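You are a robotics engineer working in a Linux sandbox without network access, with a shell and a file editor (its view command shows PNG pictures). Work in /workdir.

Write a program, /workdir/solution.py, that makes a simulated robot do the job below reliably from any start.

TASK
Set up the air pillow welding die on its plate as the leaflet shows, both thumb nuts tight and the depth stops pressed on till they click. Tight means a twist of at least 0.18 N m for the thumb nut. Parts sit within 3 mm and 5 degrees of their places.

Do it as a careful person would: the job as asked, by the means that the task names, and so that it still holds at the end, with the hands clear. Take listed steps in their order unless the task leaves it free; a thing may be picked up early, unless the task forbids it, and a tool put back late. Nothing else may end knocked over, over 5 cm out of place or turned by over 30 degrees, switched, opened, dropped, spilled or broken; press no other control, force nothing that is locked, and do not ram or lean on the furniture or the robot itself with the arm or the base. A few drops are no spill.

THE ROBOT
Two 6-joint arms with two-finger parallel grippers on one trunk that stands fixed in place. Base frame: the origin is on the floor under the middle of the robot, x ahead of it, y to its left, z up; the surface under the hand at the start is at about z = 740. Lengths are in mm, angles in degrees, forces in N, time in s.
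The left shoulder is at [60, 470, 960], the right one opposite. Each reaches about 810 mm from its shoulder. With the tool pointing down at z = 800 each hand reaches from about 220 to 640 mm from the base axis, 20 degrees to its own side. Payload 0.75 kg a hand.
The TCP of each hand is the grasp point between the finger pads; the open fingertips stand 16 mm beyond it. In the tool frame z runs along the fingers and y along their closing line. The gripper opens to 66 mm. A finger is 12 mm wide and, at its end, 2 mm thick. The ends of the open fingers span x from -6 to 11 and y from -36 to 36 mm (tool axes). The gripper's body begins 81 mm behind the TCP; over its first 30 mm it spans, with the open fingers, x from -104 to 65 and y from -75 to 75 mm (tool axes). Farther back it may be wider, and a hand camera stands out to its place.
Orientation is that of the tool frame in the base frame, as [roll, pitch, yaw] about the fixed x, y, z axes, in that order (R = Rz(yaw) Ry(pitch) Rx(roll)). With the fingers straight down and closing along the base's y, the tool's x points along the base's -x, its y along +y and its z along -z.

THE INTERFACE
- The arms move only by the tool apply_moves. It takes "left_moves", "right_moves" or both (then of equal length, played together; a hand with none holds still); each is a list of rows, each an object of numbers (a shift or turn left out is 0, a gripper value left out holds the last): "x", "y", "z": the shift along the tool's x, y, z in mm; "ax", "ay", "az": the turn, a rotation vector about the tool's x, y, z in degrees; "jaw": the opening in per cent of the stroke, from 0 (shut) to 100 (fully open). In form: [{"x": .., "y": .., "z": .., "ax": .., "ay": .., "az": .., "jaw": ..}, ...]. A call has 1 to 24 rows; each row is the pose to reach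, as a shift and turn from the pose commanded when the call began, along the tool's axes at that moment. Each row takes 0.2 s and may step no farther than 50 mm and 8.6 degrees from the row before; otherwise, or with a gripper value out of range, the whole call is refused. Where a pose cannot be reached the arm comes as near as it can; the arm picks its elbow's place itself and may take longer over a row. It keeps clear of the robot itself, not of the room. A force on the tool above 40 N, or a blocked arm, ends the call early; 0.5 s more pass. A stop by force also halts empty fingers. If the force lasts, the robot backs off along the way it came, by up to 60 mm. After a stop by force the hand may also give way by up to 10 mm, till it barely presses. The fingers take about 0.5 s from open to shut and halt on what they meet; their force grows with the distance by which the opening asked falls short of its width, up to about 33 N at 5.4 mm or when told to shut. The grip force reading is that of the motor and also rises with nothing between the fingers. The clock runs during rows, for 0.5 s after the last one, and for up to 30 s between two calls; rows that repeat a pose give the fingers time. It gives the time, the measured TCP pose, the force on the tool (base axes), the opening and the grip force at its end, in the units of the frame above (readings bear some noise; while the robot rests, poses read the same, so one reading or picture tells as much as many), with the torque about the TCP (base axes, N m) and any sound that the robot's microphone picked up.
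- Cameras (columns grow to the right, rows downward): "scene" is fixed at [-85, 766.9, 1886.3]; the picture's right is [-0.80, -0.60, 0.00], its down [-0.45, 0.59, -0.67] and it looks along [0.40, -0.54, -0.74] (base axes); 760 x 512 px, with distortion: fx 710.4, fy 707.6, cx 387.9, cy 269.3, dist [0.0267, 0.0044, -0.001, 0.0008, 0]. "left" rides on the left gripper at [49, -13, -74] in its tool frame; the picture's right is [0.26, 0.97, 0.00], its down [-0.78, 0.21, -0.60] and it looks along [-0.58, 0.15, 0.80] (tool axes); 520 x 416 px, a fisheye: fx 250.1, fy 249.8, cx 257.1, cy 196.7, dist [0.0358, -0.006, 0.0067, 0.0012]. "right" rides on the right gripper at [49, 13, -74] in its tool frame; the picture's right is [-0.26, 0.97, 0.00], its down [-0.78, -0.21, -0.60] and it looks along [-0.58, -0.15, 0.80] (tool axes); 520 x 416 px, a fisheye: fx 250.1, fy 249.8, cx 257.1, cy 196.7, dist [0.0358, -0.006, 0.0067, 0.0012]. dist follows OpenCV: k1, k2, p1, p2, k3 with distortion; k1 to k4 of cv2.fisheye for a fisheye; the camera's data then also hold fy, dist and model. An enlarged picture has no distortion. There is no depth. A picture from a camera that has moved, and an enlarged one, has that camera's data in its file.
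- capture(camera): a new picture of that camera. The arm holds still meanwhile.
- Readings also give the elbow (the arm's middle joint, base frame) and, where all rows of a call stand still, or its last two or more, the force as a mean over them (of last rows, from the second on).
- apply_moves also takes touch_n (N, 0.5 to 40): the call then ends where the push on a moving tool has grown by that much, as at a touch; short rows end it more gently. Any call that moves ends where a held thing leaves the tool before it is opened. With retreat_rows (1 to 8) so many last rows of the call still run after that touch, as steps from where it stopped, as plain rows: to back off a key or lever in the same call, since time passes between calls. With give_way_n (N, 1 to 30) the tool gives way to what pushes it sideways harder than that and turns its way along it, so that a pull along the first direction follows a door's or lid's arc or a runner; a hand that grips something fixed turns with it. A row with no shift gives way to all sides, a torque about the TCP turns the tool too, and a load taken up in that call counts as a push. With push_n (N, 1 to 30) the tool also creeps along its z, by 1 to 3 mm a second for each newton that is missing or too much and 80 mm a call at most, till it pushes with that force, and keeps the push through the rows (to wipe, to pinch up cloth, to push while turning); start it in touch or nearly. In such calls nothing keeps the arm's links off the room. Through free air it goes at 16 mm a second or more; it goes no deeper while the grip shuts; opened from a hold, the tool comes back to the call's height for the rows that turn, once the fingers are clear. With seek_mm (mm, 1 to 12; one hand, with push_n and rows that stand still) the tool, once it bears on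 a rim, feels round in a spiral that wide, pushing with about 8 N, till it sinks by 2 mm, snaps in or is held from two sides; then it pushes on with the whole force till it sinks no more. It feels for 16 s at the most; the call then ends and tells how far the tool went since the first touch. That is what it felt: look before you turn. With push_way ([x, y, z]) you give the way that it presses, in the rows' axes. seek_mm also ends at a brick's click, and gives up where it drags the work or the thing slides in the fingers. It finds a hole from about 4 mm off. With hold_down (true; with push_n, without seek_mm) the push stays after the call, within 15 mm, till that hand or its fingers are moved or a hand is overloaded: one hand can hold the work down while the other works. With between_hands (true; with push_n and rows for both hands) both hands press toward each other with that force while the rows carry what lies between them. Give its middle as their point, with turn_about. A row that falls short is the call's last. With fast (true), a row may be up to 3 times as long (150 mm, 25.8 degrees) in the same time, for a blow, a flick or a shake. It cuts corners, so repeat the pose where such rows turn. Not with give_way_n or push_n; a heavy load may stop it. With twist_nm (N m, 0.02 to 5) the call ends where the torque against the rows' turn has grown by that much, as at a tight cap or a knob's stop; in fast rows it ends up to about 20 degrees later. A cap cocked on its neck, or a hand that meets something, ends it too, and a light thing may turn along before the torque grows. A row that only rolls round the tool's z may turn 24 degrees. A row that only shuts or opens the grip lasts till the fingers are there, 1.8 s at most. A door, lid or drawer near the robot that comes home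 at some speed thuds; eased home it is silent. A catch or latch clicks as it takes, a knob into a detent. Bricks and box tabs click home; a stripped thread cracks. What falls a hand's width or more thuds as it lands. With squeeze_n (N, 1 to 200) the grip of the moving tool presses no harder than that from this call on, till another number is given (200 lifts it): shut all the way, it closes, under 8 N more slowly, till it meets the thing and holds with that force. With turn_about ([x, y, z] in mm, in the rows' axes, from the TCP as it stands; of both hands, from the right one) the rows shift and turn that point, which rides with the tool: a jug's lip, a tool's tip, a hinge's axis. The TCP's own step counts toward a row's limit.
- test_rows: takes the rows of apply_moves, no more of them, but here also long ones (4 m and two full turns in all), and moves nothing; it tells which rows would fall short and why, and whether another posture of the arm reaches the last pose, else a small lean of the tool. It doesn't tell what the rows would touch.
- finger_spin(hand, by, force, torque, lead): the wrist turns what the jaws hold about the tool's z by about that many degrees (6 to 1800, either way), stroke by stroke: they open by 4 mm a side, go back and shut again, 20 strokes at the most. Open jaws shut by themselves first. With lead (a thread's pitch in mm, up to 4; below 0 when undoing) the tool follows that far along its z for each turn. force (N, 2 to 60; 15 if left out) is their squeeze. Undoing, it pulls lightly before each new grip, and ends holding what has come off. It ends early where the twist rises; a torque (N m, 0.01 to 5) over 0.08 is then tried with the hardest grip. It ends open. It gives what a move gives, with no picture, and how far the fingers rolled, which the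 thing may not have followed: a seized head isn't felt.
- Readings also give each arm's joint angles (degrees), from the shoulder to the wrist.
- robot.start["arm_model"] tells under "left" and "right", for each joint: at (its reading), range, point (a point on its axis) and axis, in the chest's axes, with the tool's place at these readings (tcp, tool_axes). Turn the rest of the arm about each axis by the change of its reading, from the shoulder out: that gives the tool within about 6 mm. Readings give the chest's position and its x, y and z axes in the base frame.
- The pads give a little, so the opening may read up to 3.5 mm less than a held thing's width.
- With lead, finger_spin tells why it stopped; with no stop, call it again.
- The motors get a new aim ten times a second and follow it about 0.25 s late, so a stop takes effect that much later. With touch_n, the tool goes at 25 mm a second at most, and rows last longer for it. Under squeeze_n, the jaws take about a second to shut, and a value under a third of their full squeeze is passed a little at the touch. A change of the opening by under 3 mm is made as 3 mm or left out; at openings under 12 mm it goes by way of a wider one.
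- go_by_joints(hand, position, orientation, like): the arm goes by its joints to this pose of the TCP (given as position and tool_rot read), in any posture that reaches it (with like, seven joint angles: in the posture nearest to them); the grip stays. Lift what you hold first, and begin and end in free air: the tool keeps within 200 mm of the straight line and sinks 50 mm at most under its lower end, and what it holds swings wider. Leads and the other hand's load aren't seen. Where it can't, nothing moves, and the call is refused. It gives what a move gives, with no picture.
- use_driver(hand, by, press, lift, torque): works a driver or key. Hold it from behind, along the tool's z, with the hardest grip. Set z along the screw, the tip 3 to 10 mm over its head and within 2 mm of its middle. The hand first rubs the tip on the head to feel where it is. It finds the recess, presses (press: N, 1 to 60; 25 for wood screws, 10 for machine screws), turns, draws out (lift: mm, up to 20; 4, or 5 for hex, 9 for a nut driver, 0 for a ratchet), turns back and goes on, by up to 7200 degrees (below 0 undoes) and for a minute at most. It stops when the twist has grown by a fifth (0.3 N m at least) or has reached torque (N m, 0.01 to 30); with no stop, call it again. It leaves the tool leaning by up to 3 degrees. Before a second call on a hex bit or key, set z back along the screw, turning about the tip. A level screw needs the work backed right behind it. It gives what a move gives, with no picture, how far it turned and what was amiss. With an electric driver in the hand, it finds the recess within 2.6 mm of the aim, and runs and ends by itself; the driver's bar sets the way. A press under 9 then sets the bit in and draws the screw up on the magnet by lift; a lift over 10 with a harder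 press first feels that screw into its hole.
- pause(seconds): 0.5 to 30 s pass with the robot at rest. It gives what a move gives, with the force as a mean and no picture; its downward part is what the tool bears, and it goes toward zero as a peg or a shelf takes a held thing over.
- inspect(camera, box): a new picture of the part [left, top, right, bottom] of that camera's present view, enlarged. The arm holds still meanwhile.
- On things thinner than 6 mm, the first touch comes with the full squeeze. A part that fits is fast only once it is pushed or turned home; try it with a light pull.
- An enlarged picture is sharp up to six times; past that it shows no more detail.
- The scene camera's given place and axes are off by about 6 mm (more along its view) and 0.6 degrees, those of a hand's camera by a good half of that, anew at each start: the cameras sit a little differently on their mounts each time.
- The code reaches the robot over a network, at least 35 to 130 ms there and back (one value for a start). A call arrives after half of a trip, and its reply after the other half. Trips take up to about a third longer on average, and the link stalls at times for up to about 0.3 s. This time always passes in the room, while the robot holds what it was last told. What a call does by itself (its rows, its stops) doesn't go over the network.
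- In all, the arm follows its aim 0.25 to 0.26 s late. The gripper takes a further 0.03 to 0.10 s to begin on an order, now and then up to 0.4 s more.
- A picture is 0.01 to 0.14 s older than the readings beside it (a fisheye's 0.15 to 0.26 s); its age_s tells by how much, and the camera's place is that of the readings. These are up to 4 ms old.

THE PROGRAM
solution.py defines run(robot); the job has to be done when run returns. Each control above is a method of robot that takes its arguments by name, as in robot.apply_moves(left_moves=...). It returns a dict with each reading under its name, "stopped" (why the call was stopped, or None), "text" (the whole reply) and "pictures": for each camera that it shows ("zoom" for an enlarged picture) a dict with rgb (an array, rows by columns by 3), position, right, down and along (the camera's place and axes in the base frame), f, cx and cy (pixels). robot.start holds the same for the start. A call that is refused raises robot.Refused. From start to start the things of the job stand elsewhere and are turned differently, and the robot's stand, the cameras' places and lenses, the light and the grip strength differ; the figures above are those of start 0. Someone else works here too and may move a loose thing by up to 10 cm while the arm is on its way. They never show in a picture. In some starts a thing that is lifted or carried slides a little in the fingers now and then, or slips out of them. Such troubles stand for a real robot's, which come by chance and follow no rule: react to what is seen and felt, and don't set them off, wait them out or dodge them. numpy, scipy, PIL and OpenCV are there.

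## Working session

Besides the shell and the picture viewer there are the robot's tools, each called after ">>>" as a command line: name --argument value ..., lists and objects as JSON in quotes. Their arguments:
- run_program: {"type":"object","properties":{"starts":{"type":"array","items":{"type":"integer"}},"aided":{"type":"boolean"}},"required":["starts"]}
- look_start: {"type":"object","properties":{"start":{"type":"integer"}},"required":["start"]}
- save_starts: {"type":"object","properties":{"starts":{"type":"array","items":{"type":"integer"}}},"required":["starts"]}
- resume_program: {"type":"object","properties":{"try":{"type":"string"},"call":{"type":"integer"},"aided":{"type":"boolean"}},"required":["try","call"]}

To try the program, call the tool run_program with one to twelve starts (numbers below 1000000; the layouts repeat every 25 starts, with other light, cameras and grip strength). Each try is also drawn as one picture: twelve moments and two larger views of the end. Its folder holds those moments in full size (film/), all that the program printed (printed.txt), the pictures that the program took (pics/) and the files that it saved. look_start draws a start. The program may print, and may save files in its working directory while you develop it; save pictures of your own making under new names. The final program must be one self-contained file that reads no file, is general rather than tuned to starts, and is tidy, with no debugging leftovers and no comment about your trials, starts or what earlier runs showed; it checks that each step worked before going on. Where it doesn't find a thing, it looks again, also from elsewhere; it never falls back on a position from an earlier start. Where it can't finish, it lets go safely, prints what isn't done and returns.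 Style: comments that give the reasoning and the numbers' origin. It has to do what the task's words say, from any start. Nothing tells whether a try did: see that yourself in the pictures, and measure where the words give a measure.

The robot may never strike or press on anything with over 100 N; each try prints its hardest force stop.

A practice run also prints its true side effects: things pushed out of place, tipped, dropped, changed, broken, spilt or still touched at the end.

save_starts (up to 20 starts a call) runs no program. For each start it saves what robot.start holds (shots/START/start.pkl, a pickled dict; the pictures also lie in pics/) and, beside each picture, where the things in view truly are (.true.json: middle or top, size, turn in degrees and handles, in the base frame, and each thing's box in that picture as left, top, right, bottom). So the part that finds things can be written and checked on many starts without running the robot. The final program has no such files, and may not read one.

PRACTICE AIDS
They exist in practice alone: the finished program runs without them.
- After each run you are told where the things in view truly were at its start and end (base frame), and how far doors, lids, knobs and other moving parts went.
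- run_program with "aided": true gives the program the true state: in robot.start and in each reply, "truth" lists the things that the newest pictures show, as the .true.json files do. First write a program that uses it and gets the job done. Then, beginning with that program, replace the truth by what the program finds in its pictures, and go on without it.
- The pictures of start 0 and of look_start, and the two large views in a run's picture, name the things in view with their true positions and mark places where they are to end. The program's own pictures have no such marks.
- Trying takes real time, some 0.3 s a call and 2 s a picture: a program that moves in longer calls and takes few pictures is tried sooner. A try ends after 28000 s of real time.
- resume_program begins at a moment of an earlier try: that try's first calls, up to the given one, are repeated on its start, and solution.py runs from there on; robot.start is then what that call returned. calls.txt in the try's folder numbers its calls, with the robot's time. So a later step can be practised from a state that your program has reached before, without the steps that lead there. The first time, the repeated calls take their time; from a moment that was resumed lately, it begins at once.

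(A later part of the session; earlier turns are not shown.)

```bash
cd /workdir; cat src/job1.py
```

```text
# ---------------------------------------------------------------- finding things
CELL = 2.0  # the grain of all maps


def clear_of(view, bodies=()):
    """The pixels in which neither the fingers nor any of the bodies show."""
    mask = np.ones(view.rgb.shape[:2], np.uint8)
    for pieces, T in view.fingers + list(bodies):
        for p in pieces:
            a, b = p.points[p.edges[:, 0]], p.points[p.edges[:, 1]]
            points = move(T, np.vstack([a + (b - a) * k for k in np.linspace(0, 1, 6)]))
            uv = view.project(points[(points - view.pose[:3, 3]) @ view.pose[:3, 2] > 0])
            if len(uv):
                cv2.fillConvexPoly(mask, cv2.convexHull(uv.astype(np.int32)), 0)
    return cv2.erode(mask, np.ones((7, 7)))


def votes(views, P, ignored=()):
    """For each material, in how many views each of the points P shows it, apart from the bodies to be ignored."""
    total = {}
    for view in views:
        uv = view.project(P).astype(np.float32)
        sample = lambda image: cv2.remap(image.astype(np.float32), uv[..., 0], uv[..., 1], cv2.INTER_LINEAR)
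        near = np.linalg.norm(P - view.pose[:3, 3], axis=-1) < 480  # beyond that a pixel is wider than a cell
        weight = view.inside(uv) * sample(clear_of(view, ignored)) * near
        like = likeness(view.rgb * view.gain)
        like['green'] *= view.rgb[..., 1] * view.gain[1] > 0.45  # the robot's black parts mirror the mat dimly
        for name, image in like.items():
            total[name] = total.get(name, 0) + weight * sample(image)
    return total


def best_views(views, point, count=3):
    """The views that show a point nearest and clear of the fingers."""
    def worth(view):
        uv = view.project(point + np.array([[0, 0, 0], [12, 0, 0], [-12, 0, 0], [0, 12, 0], [0, -12, 0], [0, 0, 20]]))
        uv = uv[view.inside(uv, 8)].astype(int)
        return clear_of(view)[uv[:, 1], uv[:, 0]].sum() / np.linalg.norm(point - view.pose[:3, 3])
    return sorted(views, key=worth, reverse=True)[:count]


def resting(kind, down):
    """A part's pose when it lies on its own direction `down`, with the middle of its footprint at the origin."""
    axis = np.cross(down, [0, 0, -1]) + [1e-9, 0, 0]
    R = rotm(np.degrees(np.arctan2(np.hypot(*down[:2]), -down[2])) * unit(axis))
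    P = CLOUDS[kind] @ R.T
    return pose(R, -np.r_[(P.min(0) + P.max(0))[:2] / 2, P[:, 2].min()])


# The faces of each part's hull that it can come to lie on when it topples.
TOPPLED = {kind: [resting(kind, down) for down in faces] for kind, faces in {
    'corner': [(-1, 0, 0), (0, -1, 0), (26, 0, 5), (0, 26, 5), (-26, -26, 23), (0, 0, 1)],
    'long': [(0, 26, 5)], 'short': [(0, 26, 5)], 'bar': [(0, 1, 0)],
    'ring': [(1, 0, 0)], 'button': [(1, 0, 0)], 'nut': [(1, 0, 0), (0, 0, 1)], 'stop': [(1, 0, 0), (0, 0, 1)]}.items()}


def upright(T):
    return T[2, 2] > 0.8


def lowest(kind, T):
    return move(T, CLOUDS[kind])[:, 2].min()


def grounded(kind, T):
    """A fitted pose, raised as far as it takes to keep the part out of the mat."""
    return lifted(T, max(TABLE - lowest(kind, T), 0))


def at_rest(kind, T):
    """Whether a part lies on the mat and leans on nothing: then its middle is as low as in one of its rests."""
    z = move(T, CLOUDS[kind])[:, 2] - TABLE
    return abs(z.min()) < 4 and any(abs(z.mean() - z.min() - move(rest, CLOUDS[kind])[:, 2].mean()) < 2
                                    for rest in [np.eye(4)] + TOPPLED[kind])


def spun(kind, T, angle):
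    """A part's pose after a turn about the vertical through its middle."""
    middle = move(T, CLOUDS[kind].mean(0))
    return pose(rz(angle), middle) @ pose(p=-middle) @ T


class Part:
    """A loose part, with the share of its outline that was found and a score for weighing it against other fits."""
    def __init__(self, kind, T, share=1.0, count=0):
        self.kind, self.T, self.share, self.score = kind, T, share, count * share ** 2
        self.count = count  # dev


class Blob:
    """Neighbouring cells over a floor that show one colour from all sides."""
    def __init__(self, colour, cells, floor):
        (x, y), (a, b), angle = cv2.minAreaRect(cells.astype(np.float32))
        self.colour, self.middle = colour, np.array([x, y, floor])
        self.size = len(cells)  # dev
        self.length, self.angle = max(a, b), angle + 90 * (b > a)

    def may_be(self, kind):
        return COLOUR[kind] == self.colour and self.length < 1.3 * np.ptp(CLOUDS[kind], axis=0).max() + 25

    def rests(self, kind, rests):
        """Guesses at a part that lies on the blob's floor in one of its rests."""
        for rest in rests:
            length = np.ptp(move(rest, CLOUDS[kind])[:, :2], axis=0).max()
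            span = LIKE_AFTER.get(kind, 1) if abs(rest[2, 2]) > 0.8 else 360
            for turn in range(0, span * (self.length > 0.6 * length - 6), 45 if length < 60 else 180):
                T = pose(rz(self.angle + turn), self.middle)
                yield kind, rest, T, looseness(T)

    def tumbles(self, kind, views, others, relief):
        """Guesses at a part that lies anyhow: poses in which it fills the space that shows its colour in all views.

        They climb there by random steps, each from a random pose.
        """
        centre = CLOUDS[kind].mean(0)
        points = CHANCE.choice(CLOUDS[kind], 100) - centre
        radius = np.linalg.norm(points, axis=1).max()
        corner, side = np.r_[self.middle[:2] - 1.5 * radius - 20, TABLE - 2], int(1.5 * radius + 20)
        P = corner + CELL * np.moveaxis(np.indices((side, side, 45)), 0, -1)
        flat = P.reshape(side, -1, 3)
        seen = votes(views, flat, [body for body in others if body[0][0].colour == self.colour != 'pale'])
        worth = (2 * seen[self.colour] - sum(seen.values())).reshape(P.shape[:3])
        worth[P[..., 2] < relief.top[2][relief.cells(P.reshape(-1, 3))].reshape(worth.shape) - 4] = -len(views)

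        def rate(R, p):
            voxels = np.rint((points @ R.transpose(0, 2, 1) + p[:, None] - corner) / CELL).astype(int)
            return worth[tuple(np.clip(voxels, 0, np.array(worth.shape) - 1).T)].mean(0)

        if radius > 40:  # a long part runs along the blob
            R = Rot.from_euler('ZYX', CHANCE.uniform(-1, 1, (300, 3)) * [8, 25, 180] + [self.angle, 0, 0], degrees=True)
        else:
            R = Rot.random(300, CHANCE)
        R, p = R.as_matrix(), self.middle + [0, 0, 10] + CHANCE.normal(0, 5, (300, 3))
        rating = rate(R, p)
        for step in np.geomspace(7, 0.7, 150):
            turn = CHANCE.normal(0, step, (300, 3)) / [min(radius, 20), radius, radius]
            R1, p1 = R @ Rot.from_rotvec(turn).as_matrix(), p + CHANCE.normal(0, step / 2, (300, 3))
            better = rate(R1, p1) > rating
            R[better], p[better] = R1[better], p1[better]
            rating[better] = rate(R[better], p[better])
        chosen, axes = [], slice(0 if kind == 'corner' else 2, 3)
        for i in np.argsort(-rating)[:np.count_nonzero(rating > 0.3)]:
            if len(chosen) < 10 and all(np.abs(R[i][:, axes] - R[j][:, axes]).max() > 0.35 for j in chosen):
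                chosen.append(i)
                yield kind, pose(p=-centre), pose(R[i], p[i]), [5, 5, 5, 12, 12, 12]


def identify(views, guesses, others):
    """Of the guesses, the part that explains most of the outline seen, and explains it best."""
    best = Part(None, None, 0.0)
    for kind, rest, T, sigma in guesses:
        fit = fit_pose(views, [(SHAPES[kind], rest)], T, sigma, others, (10, 5, 3, 2))
        part = Part(kind, grounded(kind, fit.T @ rest), fit.share, fit.count)
        if fit.count > 15 and part.score > best.score:
            best = part
    return best


def wall_share(views, T, others):
    """How much of a corner's wall shows where a pose has it. The base looks alike after any quarter turn."""
    base, *wall = SHAPES['corner']
    return fit_pose(views, [(wall, np.eye(4))], T, [0.7, 0.7, 0.7, 0.5, 0.5, 1], others + [([base], T)], (3, 2)).share


def looseness(T):
    """How far a part may be from a pose guessed for it: the mat holds it level, the plate's pins and pockets don't."""
    return [8, 8, 0.7, 0.3, 0.3, 12] if T[2, 3] < TABLE + 5 else [8, 8, 3, 5, 5, 12]
```

```bash
cd /workdir; cat src/job2.py
```

```text
# ---------------------------------------------------------------- planning
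class Relief:
    """The height of all that stands on the table; top[m] has all things widened by a margin of m mm."""
    CORNER, SIZE = np.array([100.0, -700.0]), (450, 700)

    def __init__(self, bodies, clutter=None):
        top = np.full(self.SIZE, TABLE, np.float32) if clutter is None else clutter.copy()
        for kind, T in bodies:
            P = move(T, CLOUDS[kind])
            np.maximum.at(top, self.cells(P), P[:, 2].astype(np.float32))
        disc = lambda margin: cv2.getStructuringElement(cv2.MORPH_ELLIPSE, (margin + 1, margin + 1))
        self.top = {margin: cv2.dilate(top, disc(margin)) for margin in (2, 6, 12, 24)}

    @classmethod
    def cells(cls, P):
        return tuple(np.clip(np.rint((P[..., :2] - cls.CORNER) / CELL).astype(int), 0, np.array(cls.SIZE) - 1).T)

    @classmethod
    def grid(cls):
        return np.stack(np.meshgrid(*map(np.arange, cls.SIZE), indexing='ij'), -1) * CELL + cls.CORNER

    def gap(self, P, margin):
        return (P[:, 2] - self.top[margin][self.cells(P)]).min()


def hand_points(width):
    """Points on the fingers' wedges, and on the rest of the hand, in the tip frame."""
    shift = {s: np.array([0, s * width / 2, 0]) for s in (-1, 1)}
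    return (np.vstack([FINGER_CLOUD[s] + shift[s] for s in shift]),
            np.vstack([ROOT_CLOUD[s] + shift[s] for s in shift] + [BODY_CLOUD]))


class Hold:
    """A way to hold a part: the tip's pose in the part's frame, the width there, what it costs extra, and by how
    much wider the fingers come. A rough hold is only good for bringing the part to a free spot of the mat."""
    def __init__(self, T, width, extra=0.0, spare=14, rough=False):
        self.T, self.width, self.extra, self.spare, self.rough = T, width, extra, spare, rough
        self.tilt = round(np.degrees(np.arctan2(T[0, 2], -T[2, 2])))  # dev


def holds(height, width, tilts, azimuth=0):
    """Holds across a part's middle; a tilted fingertip stays higher, as its corner reaches lower."""
    return [Hold(pose(tool(azimuth, tilt), (0, 0, height + abs(tilt) / 15)), width) for tilt in tilts]


def holds_for_lying(kind):
    """Across a round part at any slant, and, only to bring it nearer, over its two ends."""
    radius, _, length = CLOUDS[kind].max(0)
    slants = (50, 70, 90, 110, 130, 140, -40, -50, -70, -90, -110, -130)
    by_ends = holds(radius - 3.5, 0, (0, 24, -24, 44, 50), 90)
    return ([Hold(pose(tool(0, slant), (0, 0, length / 2 + 1)) @ pose(p=(0, 0, 2.5)), 2 * radius) for slant in slants]
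            + [Hold(inv(TOPPLED[kind][0]) @ hold.T, length, 1) for hold in by_ends])


# Where the fingertips find room on each edge of a part's base: the way that they point, and their x and y.
FLANGES = {'corner': [(180, 10, 8), (-90, 8, 10), (0, -10, -7), (90, -7, -10), (225, 9, 9)],
           'long': [(90, 0, -1.5)], 'short': [(90, 0, -1.5)], 'bar': [(90, 0, -4)]}


def flange_holds(kind):
    """By the two faces of the base, on the edge that is uppermost when the part has toppled."""
    thickness = 10 if kind == 'bar' else 8
    return [Hold(pose(rz(way - 90) @ rx(90), (x, y, thickness / 2)) @ hold.T, thickness, spare=10, rough=True)
            for way, x, y in FLANGES[kind] for turn in (0, 180) for hold in holds(0, 0, (0, 20, -20, 40, 50), turn)]


def rough_holds(kind, T):
    """Holds from above on a part that lies anyhow: across where it is narrowest, best central and far down."""
    P = move(T, CLOUDS[kind])
    widths = np.array([np.ptp(P @ rz(a)[:, 1]) for a in range(0, 180, 5)])
    narrow = 5 * np.flatnonzero((widths < 50) & (widths < np.minimum(np.roll(widths, 1), np.roll(widths, -1)) + 0.15))
    # At the very end of its reach a hand can only come straight from its shoulder, and the jaws turn the part.
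    outward = [a for a in (bearing(hand, P.mean(0)) for hand in SIDE) if np.ptp(P @ rz(a)[:, 1]) < 50]
    for azimuth in [*narrow[::len(narrow) // 19 + 1], *outward]:
        frame = pose(rz(azimuth), P.mean(0))
        Q, back = move(inv(frame), P), inv(T) @ frame
        for share in (0, 0.15, -0.15, 0.3, -0.3):
            x = share * np.ptp(Q[:, 0])
            slab, narrower, wider = (Q[abs(Q[:, 0] - x) < half] for half in (5, 3, 10))
            taper = np.ptp(wider[:, 1]) - np.ptp(narrower[:, 1])  # the jaws would squeeze a wedge out
            for i, z in enumerate(np.arange(slab[:, 2].min() + 3, slab[:, 2].max() - 3.5, 4.5)):
                y = slab[slab[:, 2] > z, 1]
                for turn, tilt, spare in product((0, 180), (0, 20, -20, 40, 50, 53), (14, 7)):
                    # A little chance keeps a hold that has failed from being tried over and over.
                    extra = (0.7 * i + taper + abs(share) * 6 + abs(x) * MASS[kind] / 5 + abs(tilt) / 25 + 14 / spare
                             + 8 * (azimuth in outward) + CHANCE.random())
                    tip = pose(tool(turn, tilt), (x, (y.min() + y.max()) / 2, z + abs(tilt) / 15))
                    yield Hold(back @ tip, np.ptp(y), extra, spare, True)


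# In kg, from the parts' volumes in brass, aluminium and plastic.
MASS = {'corner': 0.13, 'long': 0.5, 'short': 0.23, 'ring': 0.07, 'button': 0.04, 'bar': 0.08, 'nut': 0.01,
        'stop': 0.01}
HOVER = 55  # a part this high clears the others, which are 34 mm high at most, by 21 mm
TILTS = (0, 8, -8, 16, -16, 24, -24, 32, -32, 38, 44, 50, 53)  # beyond these the hand's body would meet the table
# The fingertips reach well down a part, so that it may slide a little and still be held. A corner is held by
# the middle of its curved wall, where tilted fingers twist it; so a tilt costs extra there.
HOLDS = {
    'corner': [Hold(pose(tool(a, t), (1.4, 1.4, 19)), 6, abs(t) / 16 + 4 * (abs(t) > 24))
               for a in (135, -45) for t in TILTS[:11]],
    'long': holds(14, 6, TILTS), 'short': holds(14, 6, TILTS), 'bar': holds(3, 20, TILTS), 'nut': holds(3, 25, TILTS),
    'ring': holds(7, 30, TILTS), 'button': holds(7, 18, TILTS) + holds(12, 18, TILTS[-2:]),
    'stop': holds(7, 18, TILTS) + holds(11, 18, TILTS[-2:]),
}
LYING_HOLDS = {kind: flange_holds(kind) if kind in FLANGES else holds_for_lying(kind) for kind in HOLDS}


def like_turns(kind, T):
    """The turns after which a part at T looks as before. Lying, the two tubes are also the same end for end."""
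    if kind in LIKE_AFTER or abs(T[2, 2]) > 0.8:
        return np.array([pose(rz(a)) for a in range(0, 360, LIKE_AFTER.get(kind, 10))])
    ends = [np.eye(4)] + [pose(rx(180), (0, 0, 26))] * (kind in ('ring', 'button'))
    return np.array([end @ pose(rz(a)) for end in ends for a in (0, 180)])


class Step:
    """A part's pose over its seat: tipped by `angle` towards `way`, about the point `pivot` mm along that way,
    which is shifted along it and raised. The hand pushes along the way and downward with so many newtons."""
    def __init__(self, way, pivot, angle, shift, height, along=0.0, down=0.0):
        way = unit(np.r_[way[:2], 0.0])
        tipped = rotm(angle * np.cross([0, 0, 1], way))
        self.T = pose(tipped, (pivot + shift) * way + [0, 0, height]) @ pose(p=-pivot * way)
        self.angle, self.force = angle, along * way - [0, 0, down]


PIN_TOP = {'ring': 10, 'button': 12, 'stop': 12, 'bar': 21, 'nut': 11}  # how far pin, boss or stud stand over the seat


def way_in(kind, hand, seat):
    """The stages by which a part goes onto its seat. Each is a list of steps, the first of which is in free air.

    Pockets and holes are square-edged and only 0.6 to 1 mm wider than what goes in, which is less than the
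    arms can hit. So a part comes in tipped and some 2.5 mm off, dips its low edge in, is pushed up against the
    wall or pin and then set level. It is tipped towards the shoulder, since that saves reach.
    A step is written (angle, shift, height, force along, force down).
    """
    inward = move(inv(seat), SHOULDER[hand])
    across = np.array([0, np.sign(inward[1])])
    stage = lambda way, pivot, *steps: [Step(way, pivot, *step) for step in steps]
    level = (4, 0.5, 1.5, 3, 4), (0, 0.3, 0, 1.5, 5)
    if kind == 'corner':
        return [stage((1, 1), 24, (10, -3.2, 12), (10, -3.2, 3.5, 0, 1.5), (10, 0.5, 3, 4, 1.5), *level)]
    if kind in RULES:  # lengthwise first, to get between the corners' walls, which are 34 mm high
        half = CLOUDS[kind][:, 0].max()
        low, down = 35 - half * np.sin(np.radians(6.6)), half / 30  # a long rule takes more force to come level
        return [stage((1, 0), half, (6.6, -3.5, 38), (6.6, -3.5, low), (6.6, 1, low, 2), (0, 1, 27, 1, 2), (0, 0, 19)),
                stage(across, 8, (12, -2.5, 12), (12, -2.5, 5, 0, down), (12, 0.5, 4.5, 4, down), *level)]
    top = PIN_TOP[kind]
    on = (15, 2.3, top + 3), (15, 2.3, top - 0.5, 0, 1.5), (15, 0, top - 2, -2.5, 1.5), (5, 0, top - 3, -1.5, 2.5)
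    if kind == 'bar':  # between the long rules, onto the stud, then to either side of it to find the two pins
        sweep = (0, 0, 14, -0.5, 1), (0, 0.5, 10, 2), (0, 0.5, 8, 2, 2), (0, -0.5, 7, -3, 2)
        return [stage(across, 0, (15, 2.3, 31), *on, *sweep, (0, 0, 0, 0, 4))]
    return [stage(inward, 0, *on, (0, 0, top - 4, -0.5, 3), *[(0, 0, 0, 0, 3)] * (kind in ('ring', 'button')))]


class Place:
    """Where a part belongs in the plate's frame, and how the part lies there once it is in."""
    def __init__(self, kind, x, y, z, yaw=0):
        self.kind, self.T, self.seat = kind, pose(rz(yaw), (x, y, z)), None
        self.done = False


def leaflet():
    """The places in the leaflet's order; they follow from the plate's channel and pins."""
    corners = (1, 1, 0), (-1, 1, 90), (-1, -1, 180), (1, -1, -90)
    return ([Place('corner', 66 * i, 121 * j, 10, yaw) for i, j, yaw in corners]
            + [Place('long', 75 * s, 0, 10, -90 * s) for s in (1, -1)]
            + [Place('short', 0, 130 * s, 10, 90 - 90 * s) for s in (1, -1)]
            + [Place('ring', -26, 99, 18)]
            + [Place('button', x, 0, 18) for x in (0, 42, -42)]
            + [Place('bar', 0, y, 18) for y in (55, -55)]
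            + [Place('nut', 0, y, 28) for y in (55, -55)]
            + [Place('stop', 50 * s, 156 * s, 18) for s in (1, -1)])


class Way:
    """A cost, and the pose of a part at which a grip has it; the jaws first turn it by `skew` to that pose."""
    def __init__(self, cost=np.inf, T=None, skew=0):
        self.cost, self.T, self.skew = cost, T, skew


def cheapest(options):
    return min(options, key=lambda option: option.cost, default=Way())


def opening(hold, skew):
    """The opening to come with; it is wider for a part that lies askew between the fingers."""
    return min(hold.width + hold.spare + 0.8 * abs(skew), 66)


class Planner:
    """Rates grips, each a hand and a hold, on a part among the other things.

    Costs are on one scale, on which a tilt of 24 degrees or a near obstacle is 1 and a further carry is 2.
    """
    def __init__(self, cal, relief, kind):
        self.cal, self.relief, self.kind = cal, relief, kind

    def effort(self, hand, hold, poses):
        """What a hold costs, obstacles aside, in each like turn of a part at each of a stack of poses."""
        tips = poses[:, None] @ (like_turns(self.kind, poses[0]) @ hold.T)
        down = -tips[..., 2, 2]
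        return strain(self.cal.joints(hand, tips)) + np.where(down > 0.55, 6 * (1 - down ** 2), np.inf) + hold.extra

    def crowding(self, hand, tip, width):
        """What it costs to be close to other things, or to be at the end of reach just above."""
        tips, body = (move(tip, P) for P in hand_points(width))
        if self.relief.gap(tips, 2) < 0.5 or self.relief.gap(body, 6) < 6:
            return np.inf
        return (1.0 * (self.relief.gap(tips, 6) < 0.5) + 0.3 * (self.relief.gap(tips, 12) < 0.5)
                + 1.0 * (self.relief.gap(body, 12) < 14) + 0.1 * strain(self.cal.joints(hand, lifted(tip, HOVER))))

    def rate(self, hand, hold, poses, width):
        """The best like turn for a hold in which a part goes through some poses; the way has the first of them."""
        best, efforts = Way(), self.effort(hand, hold, np.array(poses)).mean(0)
        for effort, turn in sorted(zip(efforts, like_turns(self.kind, poses[0])), key=lambda pair: pair[0]):
            if effort >= best.cost:
                break
            cost = effort + max(self.crowding(hand, T @ turn @ hold.T, width) for T in poses)
            best = cheapest([best, Way(cost, poses[0] @ turn)])
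        return best

    def ways(self, grips, rate):
        return {grip: way for grip in grips for way in [rate(*grip)] if way.cost < np.inf}

    def at(self, grips, T, skew=0):
        return self.ways(grips, lambda hand, hold: self.rate(hand, hold, [T], opening(hold, skew)))

    def takes(self, grips, T):
        """Ways to take a part. One that is hard to get at is taken askew, as the jaws turn it when they shut."""
        best = {}
        for skew in (0, 15, -15, 30, -30):
            turned = spun(self.kind, T, skew)
            has_room = self.relief.gap(move(turned, CLOUDS[self.kind]), 2) > -2
            if skew == 0 or cheapest(best.values()).cost > 7 and has_room:
                for grip, way in self.at(grips, turned, skew).items():
                    best[grip] = cheapest([best.get(grip, Way()), Way(way.cost + abs(skew) / 8, way.T, skew)])
        return best

    def rough_takes(self, T):
        """Some of the best ways to take a part anyhow."""
        holds, ways = list(rough_holds(self.kind, T)), {}
        tips = T @ np.array([hold.T for hold in holds]).reshape(-1, 4, 4)
        efforts = [(effort + hold.extra, hand, hold) for hand in SIDE
                   for effort, hold in zip(strain(self.cal.joints(hand, tips)), holds) if effort < np.inf]
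        for effort, hand, hold in sorted(efforts, key=lambda entry: entry[0]):
            cost = effort + self.crowding(hand, T @ hold.T, opening(hold, 0)) if len(ways) < 20 else np.inf
            if cost < np.inf:
                ways[hand, hold] = Way(cost, T)
        return ways

    def seats(self, grips, T):
        """Ways to put a part on a seat, which it enters tipped."""
        tipped = {hand: T @ max(way_in(self.kind, hand, T)[-1][::-1], key=lambda step: step.angle).T for hand in SIDE}
        return self.ways(grips, lambda hand, hold: self.rate(hand, hold, [T, tipped[hand]], hold.width + 7))

    def anywhere(self, grips, spots, near, handy=520):
        """Ways to set a part down on whichever spot is best: not far from a point, and easy to reach again."""
        def rate(hand, hold):
            at = spots[:, :3, 3]
            far = np.linalg.norm(at - near, axis=1) / 300 + np.maximum(remoteness(at) - handy, 0) / 20
            bounds, best = far + self.effort(hand, hold, spots).min(1), Way()
            for tried, i in enumerate(np.argsort(bounds)[:80]):
                if bounds[i] >= best.cost or tried >= 8 and best.cost < np.inf:
                    break
                way = self.rate(hand, hold, [spots[i]], opening(hold, 0))
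                best = cheapest([best, Way(way.cost + far[i], way.T)])
            return best
        return self.ways(grips if len(spots) else [], rate)

    def least(self, ways, spots):
        """For each spot, a lower bound of the cost of a carry between there and one of the ways."""
        return np.min([way.cost + self.effort(*grip, spots).min(1) for grip, way in ways.items()], axis=0)


class Carry:
    """A grip with its ways at the start and at the end."""
    def __init__(self, grip, take, put):
        (self.hand, self.hold), self.take, self.end, self.cost = grip, take, put.T, take.cost + put.cost


def best_carry(takes, puts):
    return cheapest(Carry(grip, takes[grip], puts[grip]) for grip in takes if grip in puts)
```

```bash
cd /workdir; cat src/job3.py
```

```text
# ---------------------------------------------------------------- the bench
def stand(hand, x, y, z, azimuth=0, tilt=0):
    """A pose given for the left hand, mirrored for the right one."""
    return pose(tool(azimuth * SIDE[hand], tilt), (x, y * SIDE[hand], z))


def raised(hand, T, height):
    """A tip pose that is higher, and as much nearer to the shoulder as the arm's length calls for."""
    T, inward = lifted(T, height), unit(np.r_[(SHOULDER[hand] - T[:3, 3])[:2], 0])
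    while reach(hand, T @ inv(TIP)) > 590:
        T = pose(p=5 * inward) @ T
    return T


NOTHING, NO_FORCE = np.zeros((0, 3)), np.zeros(3)
PARK = (280, 480, 960)  # in front of the shoulder, 220 mm over the table and out of the other arm's way
# Stands from which a hand's camera sees the middle of the table, its near edge, and that hand's side of it.
FAR_LOOKS = [(350, 150, 950), (440, 250, 950), (500, 130, 860, -45), (480, 140, 880, -130), (520, 40, 880, -60, 25)]
NEAR_LOOKS = [(380, 130, 860, -60), (330, 100, 860, -150), (280, 60, 880)]
SIDE_LOOKS = [(560, 270, 950), (680, 330, 900, -20, 30), (600, 430, 930, 0, 15), (470, 440, 950), (330, 430, 950),
              (300, 280, 950, 20)]
# The colours that rule out a part of a colour. Brass mirrors light, so pale does not rule it out.
RIVALS = {'brass': ('green', 'blue', 'red'), 'blue': ('green', 'red'), 'red': ('green', 'blue'),
          'pale': ('green', 'blue', 'red', 'brass')}


class Bench:
    """What stands where, and how the arms get about without touching it."""
    def __init__(self, robot):
        self.rig = Rig(robot)
        self.cal, self.arms = self.rig.cal, self.rig.arms
        self.loose, self.places = [], leaflet()
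        self.clutter = self.free = self.home = None

    def bodies(self, skip=None, plate=True):
        """Kind and pose of the loose parts, the seated parts and the plate."""
        return ([(p.kind, p.T) for p in self.loose if p is not skip]
                + [(p.kind, self.cal.plate() @ p.seat) for p in self.places if p.seat is not None and p is not skip]
                + [('plate', self.cal.plate())] * plate)

    def shapes(self, point, skip=None, plate=True):
        """The bodies that may hide something around a point."""
        return [(SHAPES[kind], T) for kind, T in self.bodies(skip, plate) if np.linalg.norm(T[:3, 3] - point) < 300]

    def relief(self, skip=None):
        return Relief(self.bodies(skip), self.clutter)

    def missing(self):
        """The kinds of which fewer are known than the leaflet still calls for."""
        return [kind for kind in HOLDS if sum(p.kind == kind for p in self.loose)
                < sum(p.kind == kind and p.seat is None for p in self.places)]

    def park(self, but=None):
        for hand, arm in self.arms.items():
            if arm is not but and np.linalg.norm(arm.tip[:3, 3] - stand(hand, *PARK)[:3, 3]) > 30:
                self.follow(arm, stand(hand, *PARK))

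    def travel(self, arm, T):
        self.park(but=arm)
        self.follow(arm, T)

    def follow(self, arm, T):
        """Goes to T by the joints, over higher waypoints where the straight way would come too low."""
        relief, here = self.relief(), arm.tip
        points = np.vstack([*hand_points(arm.width), arm.load.points() if arm.load else NOTHING])[::3]

        def clear(a, b):
            qa, qb = arm.joints_for(a), arm.joints_for(b)
            between = np.linspace(qa, qb, int(np.abs(qb - qa).max() / 1.5) + 3)[1:-1]
            return min(relief.gap(move(self.cal.tip(arm.hand, q), points), 12) for q in between) > 12

        for up, down in ((0, 0), (0, 25), (25, 0), (25, 25), (50, 50), (90, 90), (140, 140)):
            stops = [here] + [raised(arm.hand, here, up)] * (up > 0) + [raised(arm.hand, T, down)] * (down > 0) + [T]
            if clear(stops[up > 0], stops[-1 - (down > 0)]):
                break
        for stop in stops[1:]:
            if (arm.glide([(stop, NO_FORCE)], 25) if arm.load else arm.go(stop))['stopped']:
                raise Trouble('an arm was stopped on its way')

    def hover_over(self, point, sides, height):
        """Brings an open hand over a point, from so many sides in turn; yields its arm each time."""
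        relief, points, options = self.relief(), np.vstack(hand_points(66)), []
        for hand in SIDE:
            for azimuth in range(0, 360, 20):
                for tilt in (0, 15, 30, 45):
                    T = pose(tool(azimuth, tilt), point) @ pose(p=(0, 0, -height / np.cos(np.radians(tilt))))
                    cost = strain(self.cal.joints(hand, T)) + tilt / 30
                    if cost < np.inf and relief.gap(move(T, points), 12) > 10:
                        options.append((cost, azimuth, self.arms[hand], T))
        for _ in range(sides):
            if options:
                _, azimuth, arm, T = min(options, key=lambda option: option[0])
                options = [option for option in options if abs(wrap(option[1] - azimuth)) > 70]
                self.travel(arm, T)
                arm.jaws(66)
                yield arm

    def see_plate(self, views, held=()):
        return self.rig.see_plate(views, self.shapes(self.cal.plate()[:3, 3], plate=False) + list(held))

    def find_plate(self, view):
        """Searches a picture for a pale rectangle of the plate's size with mat around it."""
        P = np.dstack([Relief.grid()[::3, ::3], np.full((150, 234), TABLE + 16)])
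        seen, scores = votes([view], P), []
        offsets = np.stack(np.meshgrid(*[np.arange(-38, 39) * 3 * CELL] * 2, indexing='ij'), -1)
        for yaw in self.cal.x[32] + np.arange(-90, 90, 4):
            out = (np.abs(offsets @ rz(yaw)[:2, :2]) - [100, 172]).max(-1)
            score = sum(cv2.filter2D(image, -1, mask / mask.sum(), borderType=cv2.BORDER_CONSTANT) for image, mask in (
                (seen['pale'] + seen['brass'] - seen['green'], (out < 0) & (out > -40)),
                (seen['green'] - seen['pale'], (out > 0) & (out < 25))))
            scores.append((score.max(), *P[np.unravel_index(score.argmax(), score.shape)][:2], yaw))
        before = self.cal.x.copy(), self.cal.P.copy()
        self.cal.x[30:] = max(scores)[1:]
        self.cal.P[30:], self.cal.P[:, 30:] = 0, 0
        self.cal.loosen_plate(20, 5)
        if self.see_plate([view]):
            return True
        self.cal.x, self.cal.P = before
        return False

    def orient_plate(self, views):
        """Only the dark boss tells the plate's ends apart."""
        seen = votes(views, move(self.cal.plate(), np.array([[[-26, 99, 24], [26, -99, 24]]])))
        boss = (seen['dark'] - seen['pale'])[0]
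        self.cal.x[32] = wrap(self.cal.x[32] + 180 * (boss[0] < boss[1]))

    def calibrate_cameras(self):
        """Shows each camera its own fingers, wide open and nearly shut."""
        for hand, arm in self.arms.items():
            arm.go(stand(hand, *PARK))
        for arm in self.arms.values():
            arm.jaws(66)
            self.rig.see_fingers(arm.look())
            arm.jaws(20)
            self.rig.see_fingers(arm.look(arm.tip[:3, 3], 60))
            arm.jaws(66)

    def survey(self):
        """Looks at the plate, which also calibrates the arms, and then over all the table."""
        first, views, found = self.home is None, [], False
        near = not first and self.cal.plate()[0, 3] < 450
        self.park()
        self.cal.loosen_plate(3, 1)
        for hand, arm in self.arms.items():
            arm.jaws(66)
            for look in NEAR_LOOKS * (not first) + FAR_LOOKS + SIDE_LOOKS:
                arm.go(stand(hand, *look))
                views.append(arm.look())
                if look in (NEAR_LOOKS if near else FAR_LOOKS) or not found:
                    found |= self.see_plate(views[-1:]) or not found and self.find_plate(views[-1])
            arm.go(stand(hand, *PARK))
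        if not found:
            raise Trouble('the plate is not to be seen')
        views = [self.rig.place(view) for view in views]
        if first:
            self.orient_plate(views)
            self.home = self.cal.plate()
            self.find_standing(views)
        else:
            self.loose = [part for part in self.loose if self.measure(part, best_views(views, part.T[:3, 3]))]
        self.map_clutter(views)
        if self.missing():
            self.find_missing(views)
            self.map_clutter(views)

    def measure(self, part, views):
        """Fits a known part anew; False if it is not there."""
        frame = pose(p=np.r_[part.T[:2, 3], lowest(part.kind, part.T)])
        rest = inv(frame) @ part.T
        if frame[2, 3] < TABLE + 5:  # each fit begins at the mat, or the errors in height would add up
            frame[2, 3] = TABLE
        others = self.shapes(frame[:3, 3], part)
        fit = fit_pose(views, [(SHAPES[part.kind], rest)], frame, looseness(frame), others, (16, 8, 4, 2))
        note('spot', kind=part.kind, T0=part.T, T=fit.T @ rest, share=fit.share, count=fit.count)  # dev
        if fit.share < 0.5 or fit.count < 16:
            return False
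        part.T = grounded(part.kind, fit.T @ rest)
        return True

    def floor(self):
        """Points all over the mat and the plate, and which of them are on the plate's rim with the label."""
        P = np.dstack([Relief.grid(), np.full(Relief.SIZE, TABLE)])
        x, y, _ = np.moveaxis(move(inv(self.cal.plate()), P), -1, 0)
        on_plate = (abs(x) < 104) & (abs(y) < 176)
        P[on_plate, 2] += 18
        return P, on_plate & (x < -78) & (abs(y) < 95)

    def blobs(self, views, colour, height=4):
        """Patches at a height over the floor that show a colour from all sides and belong to no known part."""
        P, label = self.floor()
        known = self.bodies(plate=False)
        seen = votes(views, P + [0, 0, height], [(SHAPES[kind], T) for kind, T in known if COLOUR[kind] == colour])
        against = sum(seen[rival] for rival in RIVALS[colour]) + seen['pale'] * (P[..., 2] > TABLE)
        within = (P[..., 0] > 200) & (abs(P[..., 1]) < 660) & (remoteness(P) < 810)  # the table, as far as arms reach
        vacant = Relief(known).top[6] < P[..., 2] + height - 3
        mask = (seen[colour] > 1.2) & (against < 0.25 * seen[colour]) & within & vacant
        mask &= ~(label & (colour == 'brass') & (height < 10))  # the yellow label looks like brass
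        mask = cv2.morphologyEx(mask.astype(np.uint8), cv2.MORPH_CLOSE, np.ones((3, 3)))
        number, patches = cv2.connectedComponents(cv2.morphologyEx(mask, cv2.MORPH_OPEN, np.ones((3, 3))))
        cells = sorted((P[patches == i] for i in range(1, number)), key=len, reverse=True)
        # A stop covers 64 cells, a long rule on its side 1750.
        return [Blob(colour, c[:, :2], np.median(c[:, 2])) for c in cells if 15 < len(c) < 2500]

    def find_standing(self, views):
        """Finds the parts that stand upright on the mat; the survey's pictures are enough for these."""
        for blob in [blob for colour in RIVALS for blob in self.blobs(views, colour)]:
            guesses = [guess for kind in HOLDS if blob.may_be(kind) for guess in blob.rests(kind, [np.eye(4)])]
            part = identify(best_views(views, blob.middle), guesses, self.shapes(blob.middle))
            note('blob', colour=blob.colour, at=blob.middle, n=blob.size, found=(part.kind, part.share, part.count))  # dev
            self.loose += [part] * (part.share > 0.55)

    def find_missing(self, views):
        """Looks closely at whatever may be a missing part: on the floor first, then on top of other things."""
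        for colour, height in product(RIVALS, (4, 16, 28)):
            wanted = lambda: [kind for kind in self.missing() if COLOUR[kind] == colour]
            for blob in self.blobs(views, colour, height)[:6] if wanted() else []:
                kinds, others = [kind for kind in wanted() if blob.may_be(kind)], self.shapes(blob.middle)
                if not kinds:
                    continue
                close = [arm.look() for arm in self.hover_over(blob.middle, 3, 70 + height)]
                close += best_views(views, blob.middle, 4 - len(close))
                guesses = [guess for kind in kinds for guess in blob.rests(kind, [np.eye(4)] + TOPPLED[kind])]
                part = identify(close, guesses, others)
                rested = (part.kind, part.share, part.count)  # dev
                if part.share < 0.85:  # a freer fit always does a little better, so it has to win by a quarter
                    relief = Relief(self.bodies())
                    guesses = [guess for kind in kinds for guess in blob.tumbles(kind, close, others, relief)]
                    tumbled = identify(close, guesses, others)
                    part = tumbled if tumbled.score > 1.25 * part.score else part
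                note('close', colour=colour, height=height, at=blob.middle, n=blob.size, rested=rested, found=(part.kind, part.share, part.count), T=part.T, blob=dict(vars(blob)), views=[v.q for v in close], state=freeze(self))  # dev
                self.loose += [part] * (part.share > 0.45)

    def map_clutter(self, views):
        """Maps the bare mat and the things that are no parts: a spot is taken if no view shows mat there."""
        P = self.floor()[0] + [0, 0, 4]
        seen = votes(views, P)
        self.free = (seen['green'] > 0.5) | (Relief(self.bodies()).top[24] > TABLE + 1)
        other = (sum(seen.values()) > 0.8) & ~self.free & (P[..., 0] > 320) & (np.abs(P[..., 1]) < 560)
        other = cv2.morphologyEx(other.astype(np.uint8), cv2.MORPH_OPEN, np.ones((3, 3)))
        inward = cv2.distanceTransform(other, cv2.DIST_L2, 3)
        # An unknown thing is taken to be as high as a part at its edge, and to rise inward as the leaflet does.
        self.clutter = (TABLE + np.minimum(34 * (inward > 0) + 2.5 * CELL * inward, 300)).astype(np.float32)
        self.clutter[(P[..., 0] < 135) & (abs(P[..., 1]) < 250)] = TABLE + 400  # the robot's own trunk
```

```bash
cd /workdir; cat src/job4.py
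```

```text
# ---------------------------------------------------------------- handling
WORK = pose(p=(360, 0, TABLE))  # the plate's place while it is built on: both hands can stand upright over it here
NUT_START, PITCH = 7, 1.25  # a nut drops 4 mm onto its M8 stud and has the other 7 mm to be screwed
# How far a part may be from where it is expected in the fingers (mm, degrees): when they have just shut on it,
# and after a carry, in which it may have slid down.
TAKEN, CARRIED = [1.5, 0.6, 0.6, 0.8, 0.8, 3.0], [0.5, 0.4, 3.0, 1.2, 2.0, 1.5]


class Load:
    """A part in the fingers, with its pose in the tip frame."""
    def __init__(self, arm, kind, hold, T):
        self.arm, self.kind, self.hold, self.mass = arm, kind, hold, MASS[kind]
        self.T = self.taken = T
        # A long part is lined up by two points along it, a compact one by its middle.
        ends = np.array([CLOUDS[kind].min(0), CLOUDS[kind].max(0)]) * [0.65, 0, 0]
        self.ends = ends if kind in (*RULES, 'bar') else np.zeros((1, 3))

    def shape(self):
        return [(SHAPES[self.kind], self.arm.tip @ self.T)]

    def tip_for(self, T):
        return T @ inv(self.T)

    def points(self):
        return move(self.T, CLOUDS[self.kind][::8])

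    def look(self):
        return [self.arm.look(), self.arm.look(move(self.arm.tip @ self.T, np.array([0, 0, 8])), 60)]


class Handler(Bench):
    """Takes parts, sets them down and puts them on the plate."""
    def take(self, part, carry):
        """Measures a part again from just above it, grips it, checks the grip and lifts it."""
        arm, hold, skew = self.arms[carry.hand], carry.hold, carry.take.skew
        part.T = spun(part.kind, carry.take.T, -skew)
        self.travel(arm, lifted(carry.take.T @ hold.T, HOVER))
        arm.jaws(max(opening(hold, skew), 40))
        planned, views = carry.take.T @ hold.T, [arm.look()]
        there = self.measure(part, views)
        if there and part.kind == 'corner' and upright(part.T):
            self.check_wall(part, views)
        self.loose.remove(part)
        if not there and not hold.rough:
            raise Trouble(f'a {part.kind} is not where it was')
        part.T = spun(part.kind, part.T, skew)
        tip = part.T @ hold.T
        if hold.rough:  # one picture tells little about how a part leans
            tip[:3, :3] = planned[:3, :3]
        arm.jaws(opening(hold, skew))
        arm.go(lifted(tip, 24))
        arm.step(lifted(tip, 18))
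        arm.settle(lifted(tip, 18), 2.0, 3.0)
        arm.step(tip)
        arm.settle(tip, 1.2, 1.2, tries=1 if hold.rough else 4)  # in a rough hold the fingertips may stand on something
        note('grasp', miss=arm.miss(tip), T=part.T, tip=arm.tip)  # dev
        held = inv(arm.tip) @ part.T
        held[1, 3] -= (inv(arm.tip) @ tip)[1, 3]  # the jaws centre the part between them
        arm.jaws(0)
        note('shut', width=arm.width, held=held, tip=arm.tip)  # dev
        if arm.width < 2.5 or abs(arm.width - hold.width + 0.8) > 3 and not hold.rough:  # the pads give by 0.8 mm
            hold.extra += 0.5
            raise Trouble(f'the fingers have missed a {part.kind}')
        load = Load(arm, part.kind, hold, held)
        if not hold.rough:
            self.see_load(load, load.look(), TAKEN)
        arm.load, load.taken = load, load.T
        arm.glide([(lifted(tip, HOVER), NO_FORCE)], 15)
        return load

    def check_wall(self, part, views):
        """From afar a corner's turn may have been mistaken. The right one shows 0.9 of the wall, others under 0.5."""
        turns = [part.T @ pose(rz(angle)) for angle in (0, 90, 180, 270)]
        shares = [wall_share(views, T, self.shapes(T[:3, 3], part)) for T in turns]
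        note('wall', shares=shares)  # dev
        if max(shares) > shares[0] + 0.25:
            part.T = turns[np.argmax(shares)]
            raise Trouble('a corner stands another way round than it seemed')

    def see_load(self, load, views, sigma=CARRIED):
        """Measures how the part lies in the fingers."""
        tip = views[0].tip
        may_have_slid = sigma is CARRIED and load.kind not in RULES
        if load.kind in RULES:  # seen end on, a rule shows little but its place between the fingers
            sigma = np.minimum(sigma, [0.5, 0.6, 0.3, 0.3, 0.3, 0.6])
        others = self.shapes(tip[:3, 3])
        fit_from = lambda T, start=None: fit_pose(views, alone(load.kind), T, sigma, others, (10, 5, 3, 2), start)
        fit = fit_from(tip @ load.taken, tip @ load.T)
        if may_have_slid and fit.share < 0.6:  # farther than one fit can follow
            slid = [fit_from(tip @ load.taken @ pose(p=(0, 0, -slide))) for slide in (3, 6, 9)]
            fit = max([fit] + [other for other in slid if other.share > fit.share + 0.2], key=lambda f: f.share)
        note('load', kind=load.kind, d=twist(inv(tip @ load.taken) @ fit.T), share=fit.share, count=fit.count, cov=fit.cov, width=load.arm.width)  # dev
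        if fit.share < 0.25 or fit.count < 15:
            raise Trouble(f'a {load.kind} lies askew in the fingers')
        load.T = inv(tip) @ fit.T

    def release(self, arm):
        arm.load = None
        arm.go(arm.tip)  # takes the strain off the joints, or the hand would spring aside as it opens
        arm.jaws(max(arm.width + 7, 13))
        tip = arm.tip
        arm.step(raised(arm.hand, tip, 14))
        arm.go(raised(arm.hand, tip, HOVER))

    def set_down(self, load, T):
        """Puts a part on the mat."""
        arm = load.arm
        # The jaws may have turned the part so that it cannot be put down as planned; then it is put down turned.
        turned = (spun(load.kind, T, angle) for angle in (0, 5, -5, 10, -10, 15, -15))
        T = next((T for T in turned if all(arm.can_reach(lifted(load.tip_for(T), z)) for z in (0, HOVER))), T)
        tip = load.tip_for(T)
        self.travel(arm, lifted(tip, HOVER))
        arm.glide([(lifted(tip, 12), NO_FORCE)], 15)
        arm.glide([(tip, np.array([0, 0, -2]))])
        part = Part(load.kind, pose(p=np.r_[(arm.tip - tip)[:2, 3], 0]) @ T)
        if abs(tip[2, 1]) > 0.6:  # one finger is above the other
            self.press_upright(load)
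        else:
            self.release(arm)
        if load.hold.rough:
            self.look_for(part)
        else:
            self.loose.append(part)

    def look_for(self, part):
        """Finds a part again close to where it was."""
        self.find_missing([arm.look() for arm in self.hover_over(move(part.T, CLOUDS[part.kind].mean(0)), 3, 110)])

    def press_upright(self, load):
        """Lets go of a part that leans on the edge of its base, with the hand's body just clear of the table.

        A rule is then still 14 degrees short of its balance. So the jaws are loosened first, and the upper
        fingertip presses its base on down.
        """
        arm, tip = load.arm, load.arm.tip
        out, up, arm.load = unit(-tip[:3, 2] * [1, 1, 0]), np.array([0, 0, 1]), None
        force = (4 + 2 * 9.81 * load.mass) * (0.3 * out - up)  # more sideways force would slide the part over the mat
        arm.glide([(tip, force)])
        arm.jaws(load.hold.width + 4.5)
        arm.glide([(pose(p=4 * out - 3 * up) @ tip, force)])
        note('ridge', trace=np.array([[(arm.tip - tip)[:3, 3] @ out, arm.tip[2, 3] - TABLE, arm.width]]), kind=load.kind, tip=tip, hand=arm.hand, tune=[])  # dev
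        tip = pose(p=18 * out + 4 * up) @ arm.tip
        arm.glide([(tip, NO_FORCE), (raised(arm.hand, pose(p=12 * out) @ tip, 40), NO_FORCE)], 8)

    def lower(self, load, seat, stages, turn):
        """Takes a part through the stages; returns how far it stays above the end of the last one that it came to."""
        arm, ends = load.arm, move(load.T, load.ends)
        for first, *steps in stages:
            tip = load.tip_for(seat @ first.T @ turn)
            if arm.miss(tip)[1] > 5:
                arm.glide([(tip, NO_FORCE)])
            arm.settle(tip, 1.2, 2, ends, tries=8)
            note('lined', d=twist(inv(tip @ load.T) @ arm.tip @ load.T))  # dev
            stops = [(load.tip_for(seat @ step.T @ turn), seat[:3, :3] @ step.force) for step in steps]
            arm.glide(stops)
            high = arm.miss(stops[-1][0], ends)[1]
            note('lower', kind=load.kind, p=twist(inv(seat) @ arm.tip @ load.T @ inv(turn)), high=high, force=self.rig.reading[arm.hand + '_wrist_force'])  # dev
            if high > 5:
                break
        return high

    def put_on(self, load, place, end):
        """Puts a part on its place, in the one of its like turns that the pose `end` has, and lets go of it."""
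        arm, seat = load.arm, lambda: self.cal.plate() @ place.T
        turn, stages = inv(seat()) @ end, way_in(place.kind, arm.hand, seat())
        start = lambda: lifted(load.tip_for(seat() @ stages[0][0].T @ turn), 2)
        self.travel(arm, lifted(load.tip_for(end), HOVER))
        arm.rest()
        if not self.see_plate([arm.look()], load.shape()):
            raise Trouble('the plate is not where it was')
        # Later tries are made aside along the tool's x, where the camera tells least about the part in the fingers.
        # A rule that has missed has turned in the fingers, and has to be taken anew.
        for aside in (0,) if place.kind in RULES else (0, 0, 1.5, -1.5):
            arm.go(start())
            arm.rest()
            views = load.look()
            self.see_plate(views, load.shape())
            self.see_load(load, views)
            # A part that has missed stands 8 mm too high or more; a nut or a stop, which is not pushed home yet, 4 mm.
            aim = pose(p=aside * unit(np.r_[arm.tip[:2, 0], 0])) @ seat()
            if self.lower(load, aim, stages, turn) < (2.5 if place.kind in ('nut', 'stop') else 5):
                place.seat = lifted(place.T, NUT_START * (place.kind == 'nut')) @ turn
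                return self.release(arm)
            self.cal.loosen_plate(1, 0.3)
            rise = (start() @ load.T - arm.tip @ load.T)[2, 3]
            arm.glide([(arm.tip, NO_FORCE), (lifted(arm.tip, rise), NO_FORCE)], 8)
        load.hold.extra += 0.5
        raise Trouble(f'a {place.kind} does not go in')

    def misfit(self, arm, place):
        """How far the part on a place is from its seat, as the hand over it sees it; None if it is not there."""
        seat = lambda: self.cal.plate() @ place.seat
        views = [arm.look(), arm.look(move(seat(), np.array([0, 0, 12])), 70)]
        self.see_plate(views)
        others = self.shapes(seat()[:3, 3], place)
        fit = fit_pose(views, seated(place.kind), seat(), [2, 2, 2, 2, 2, 3], others, (8, 4, 2, 2))
        note('seat', kind=place.kind, error=twist(inv(seat()) @ fit.T), share=fit.share, count=fit.count)  # dev
        share = min(fit.share, wall_share(views, seat(), others) if place.kind == 'corner' else 1)
        note('share', share=share)  # dev
        enough = 0.85 if place.kind in RULES else 0.6  # a rule that leans on the rim still matches by up to 0.8
        return twist(inv(seat()) @ fit.T) if share > enough and fit.count > 20 else None

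    def is_seated(self, arm, place):
        """Looks at a place from where the hand is and, if that leaves a doubt, from two more sides."""
        limits = [2.5, 2.5, 2.5, 4.5, 4.5, 4.5 if place.kind in LIKE_AFTER else 180]  # inside 3 mm and 5 degrees
        arm.jaws(50)
        for arm in chain([arm], self.hover_over((self.cal.plate() @ place.seat)[:3, 3], 2, 70)):
            error = self.misfit(arm, place)
            if error is not None and (np.abs(error) < limits).all():
                return True
        return False

    def hand_for(self, place):
        return self.arms['left' if (self.cal.plate() @ place.T)[1, 3] > 0 else 'right']

    def over_nut(self, arm, place, height, spin, aside=0.0):
        """The tip's pose round a nut at a height, the wrist turned to `spin` and its axis `aside` mm off the stud."""
        q = arm.joints_for(lifted(self.cal.plate() @ place.T, height + 4.5) @ pose(tool(0, 0), (-TIP[0, 3], 0, 0)))
        return self.cal.tip(arm.hand, np.r_[q[:5], spin]) @ pose(p=(-aside, 0, 0))

    def grip_nut(self, arm, place, height, aside):
        arm.settle(self.over_nut(arm, place, height, arm.q[5], aside), 1.8, 2, tries=5)
        arm.jaws(0)
        if abs(arm.width - 24.5) > 3:
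            if arm.width < 12:  # the bare stud is 8 mm thick
                place.seat = None
            raise Trouble('the fingers have missed a nut')

    def screw_down(self, place):
        """Runs a nut down its stud, stroke by stroke of the wrist, until it resists, and then tries how tight it is."""
        arm = self.hand_for(place)
        back = 160 * SIDE[arm.hand]  # a stroke is 320 degrees, so 7 of them take a nut down
        self.travel(arm, self.over_nut(arm, place, HOVER, back))
        arm.jaws(38)
        error = self.misfit(arm, place)
        height = np.clip(place.seat[2, 3] - place.T[2, 3] + (0 if error is None else error[2]), 0, NUT_START)
        arm.go(self.over_nut(arm, place, height + 18, back))
        arm.settle(self.over_nut(arm, place, height + 14, back), 2, 3)
        for _ in range(12):
            self.grip_nut(arm, place, height, 1)
            aim, before = arm.aim, arm.q[5]
            stopped = arm.roll(-back, twist_nm=0.15)['stopped']  # the wrist's own friction is 0.1 N m
            height = max(height - PITCH * abs(arm.q[5] - before) / 360, 0)
            place.seat = lifted(place.T, height)
            note('stroke', stopped=stopped, q=arm.q[5], height=height, m=self.rig.reading[arm.hand + '_moment'][2], w=arm.width)  # dev
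            if stopped:
                arm.send(np.r_[aim[:5], arm.q[5]])  # a stop drops the aim that bears the arm's weight
            arm.jaws(38)
            if stopped and self.twist_taken(arm, place, height) > 0.24:  # a third over 0.18, for the reading's noise
                arm.go(lifted(arm.tip, HOVER))
                seat, place.seat = place.seat, place.T
                if self.is_seated(arm, place):
                    return
                place.seat = seat
                raise Trouble('a nut is stuck above its bar')
            arm.roll(back)
        raise Trouble('a nut does not get tight')

    def twist_taken(self, arm, place, height):
        """The twist that a nut stands, less the wrist's own friction; it is tried with up to 0.3 N m."""
        turn_on = lambda: arm.roll(arm.aim[5] - 4 * SIDE[arm.hand])[arm.hand + '_moment'][2]
        arm.roll(60 * SIDE[arm.hand])
        friction = np.mean([turn_on() for _ in range(4)][1:])
        self.grip_nut(arm, place, height, TIP[0, 3])
        felt = [turn_on() - friction]
        while len(felt) < 9 and (len(felt) < 2 or min(felt[-2:]) < 0.3):
            felt.append(turn_on() - friction)
        note('tighten', friction=friction, felt=felt, w=arm.width)  # dev
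        arm.roll(arm.q[5])
        arm.jaws(38)
        return sorted(felt)[-2]

    def press_home(self, place):
        """Presses on a stop with the shut fingertips, harder and harder, until it is heard to snap in."""
        arm = self.hand_for(place)
        top = lambda azimuth: pose(tool(azimuth, 0), move(self.cal.plate() @ place.T, np.array([0, 0, 25])))
        outward = bearing(arm.hand, top(0)[:3, 3])
        cost = lambda azimuth: strain(self.cal.joints(arm.hand, top(azimuth))) + abs(wrap(azimuth - outward)) / 90
        azimuth = min(range(0, 360, 15), key=cost)
        self.travel(arm, lifted(top(azimuth), 30))
        arm.jaws(50)
        self.see_plate([arm.look()])
        tip = top(azimuth)
        arm.jaws(0)
        arm.go(lifted(tip, 8))
        arm.settle(lifted(tip, 5), 1.2, 2)
        stopped = arm.glide([(tip, np.array([0, 0, -8]))])['stopped']
        there = abs(arm.miss(tip)[1]) < 5  # a pale stop hardly shows on the pale plate, but the fingertips feel it
        for force in range(12, 49 * there, 4):  # a push fit takes 45 N at most
            if stopped or self.rig.clicked or arm.miss(tip)[1] < -8:  # lower than that, the tips have slid off
                break
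            stopped = arm.glide([(arm.tip, np.array([0, 0, -force]))], 8)['stopped']
            note('press', force=force, d=(arm.tip - tip)[:3, 3], f=self.rig.reading[arm.hand + '_wrist_force'], heard=self.rig.clicked)  # dev
        arm.glide([(arm.tip, NO_FORCE), (lifted(tip, 30), NO_FORCE)], 8)
        if not there:
            place.seat = None
            raise Trouble('a stop is not on its pin')
        if not self.rig.clicked:
            raise Trouble('a stop has not clicked')
```

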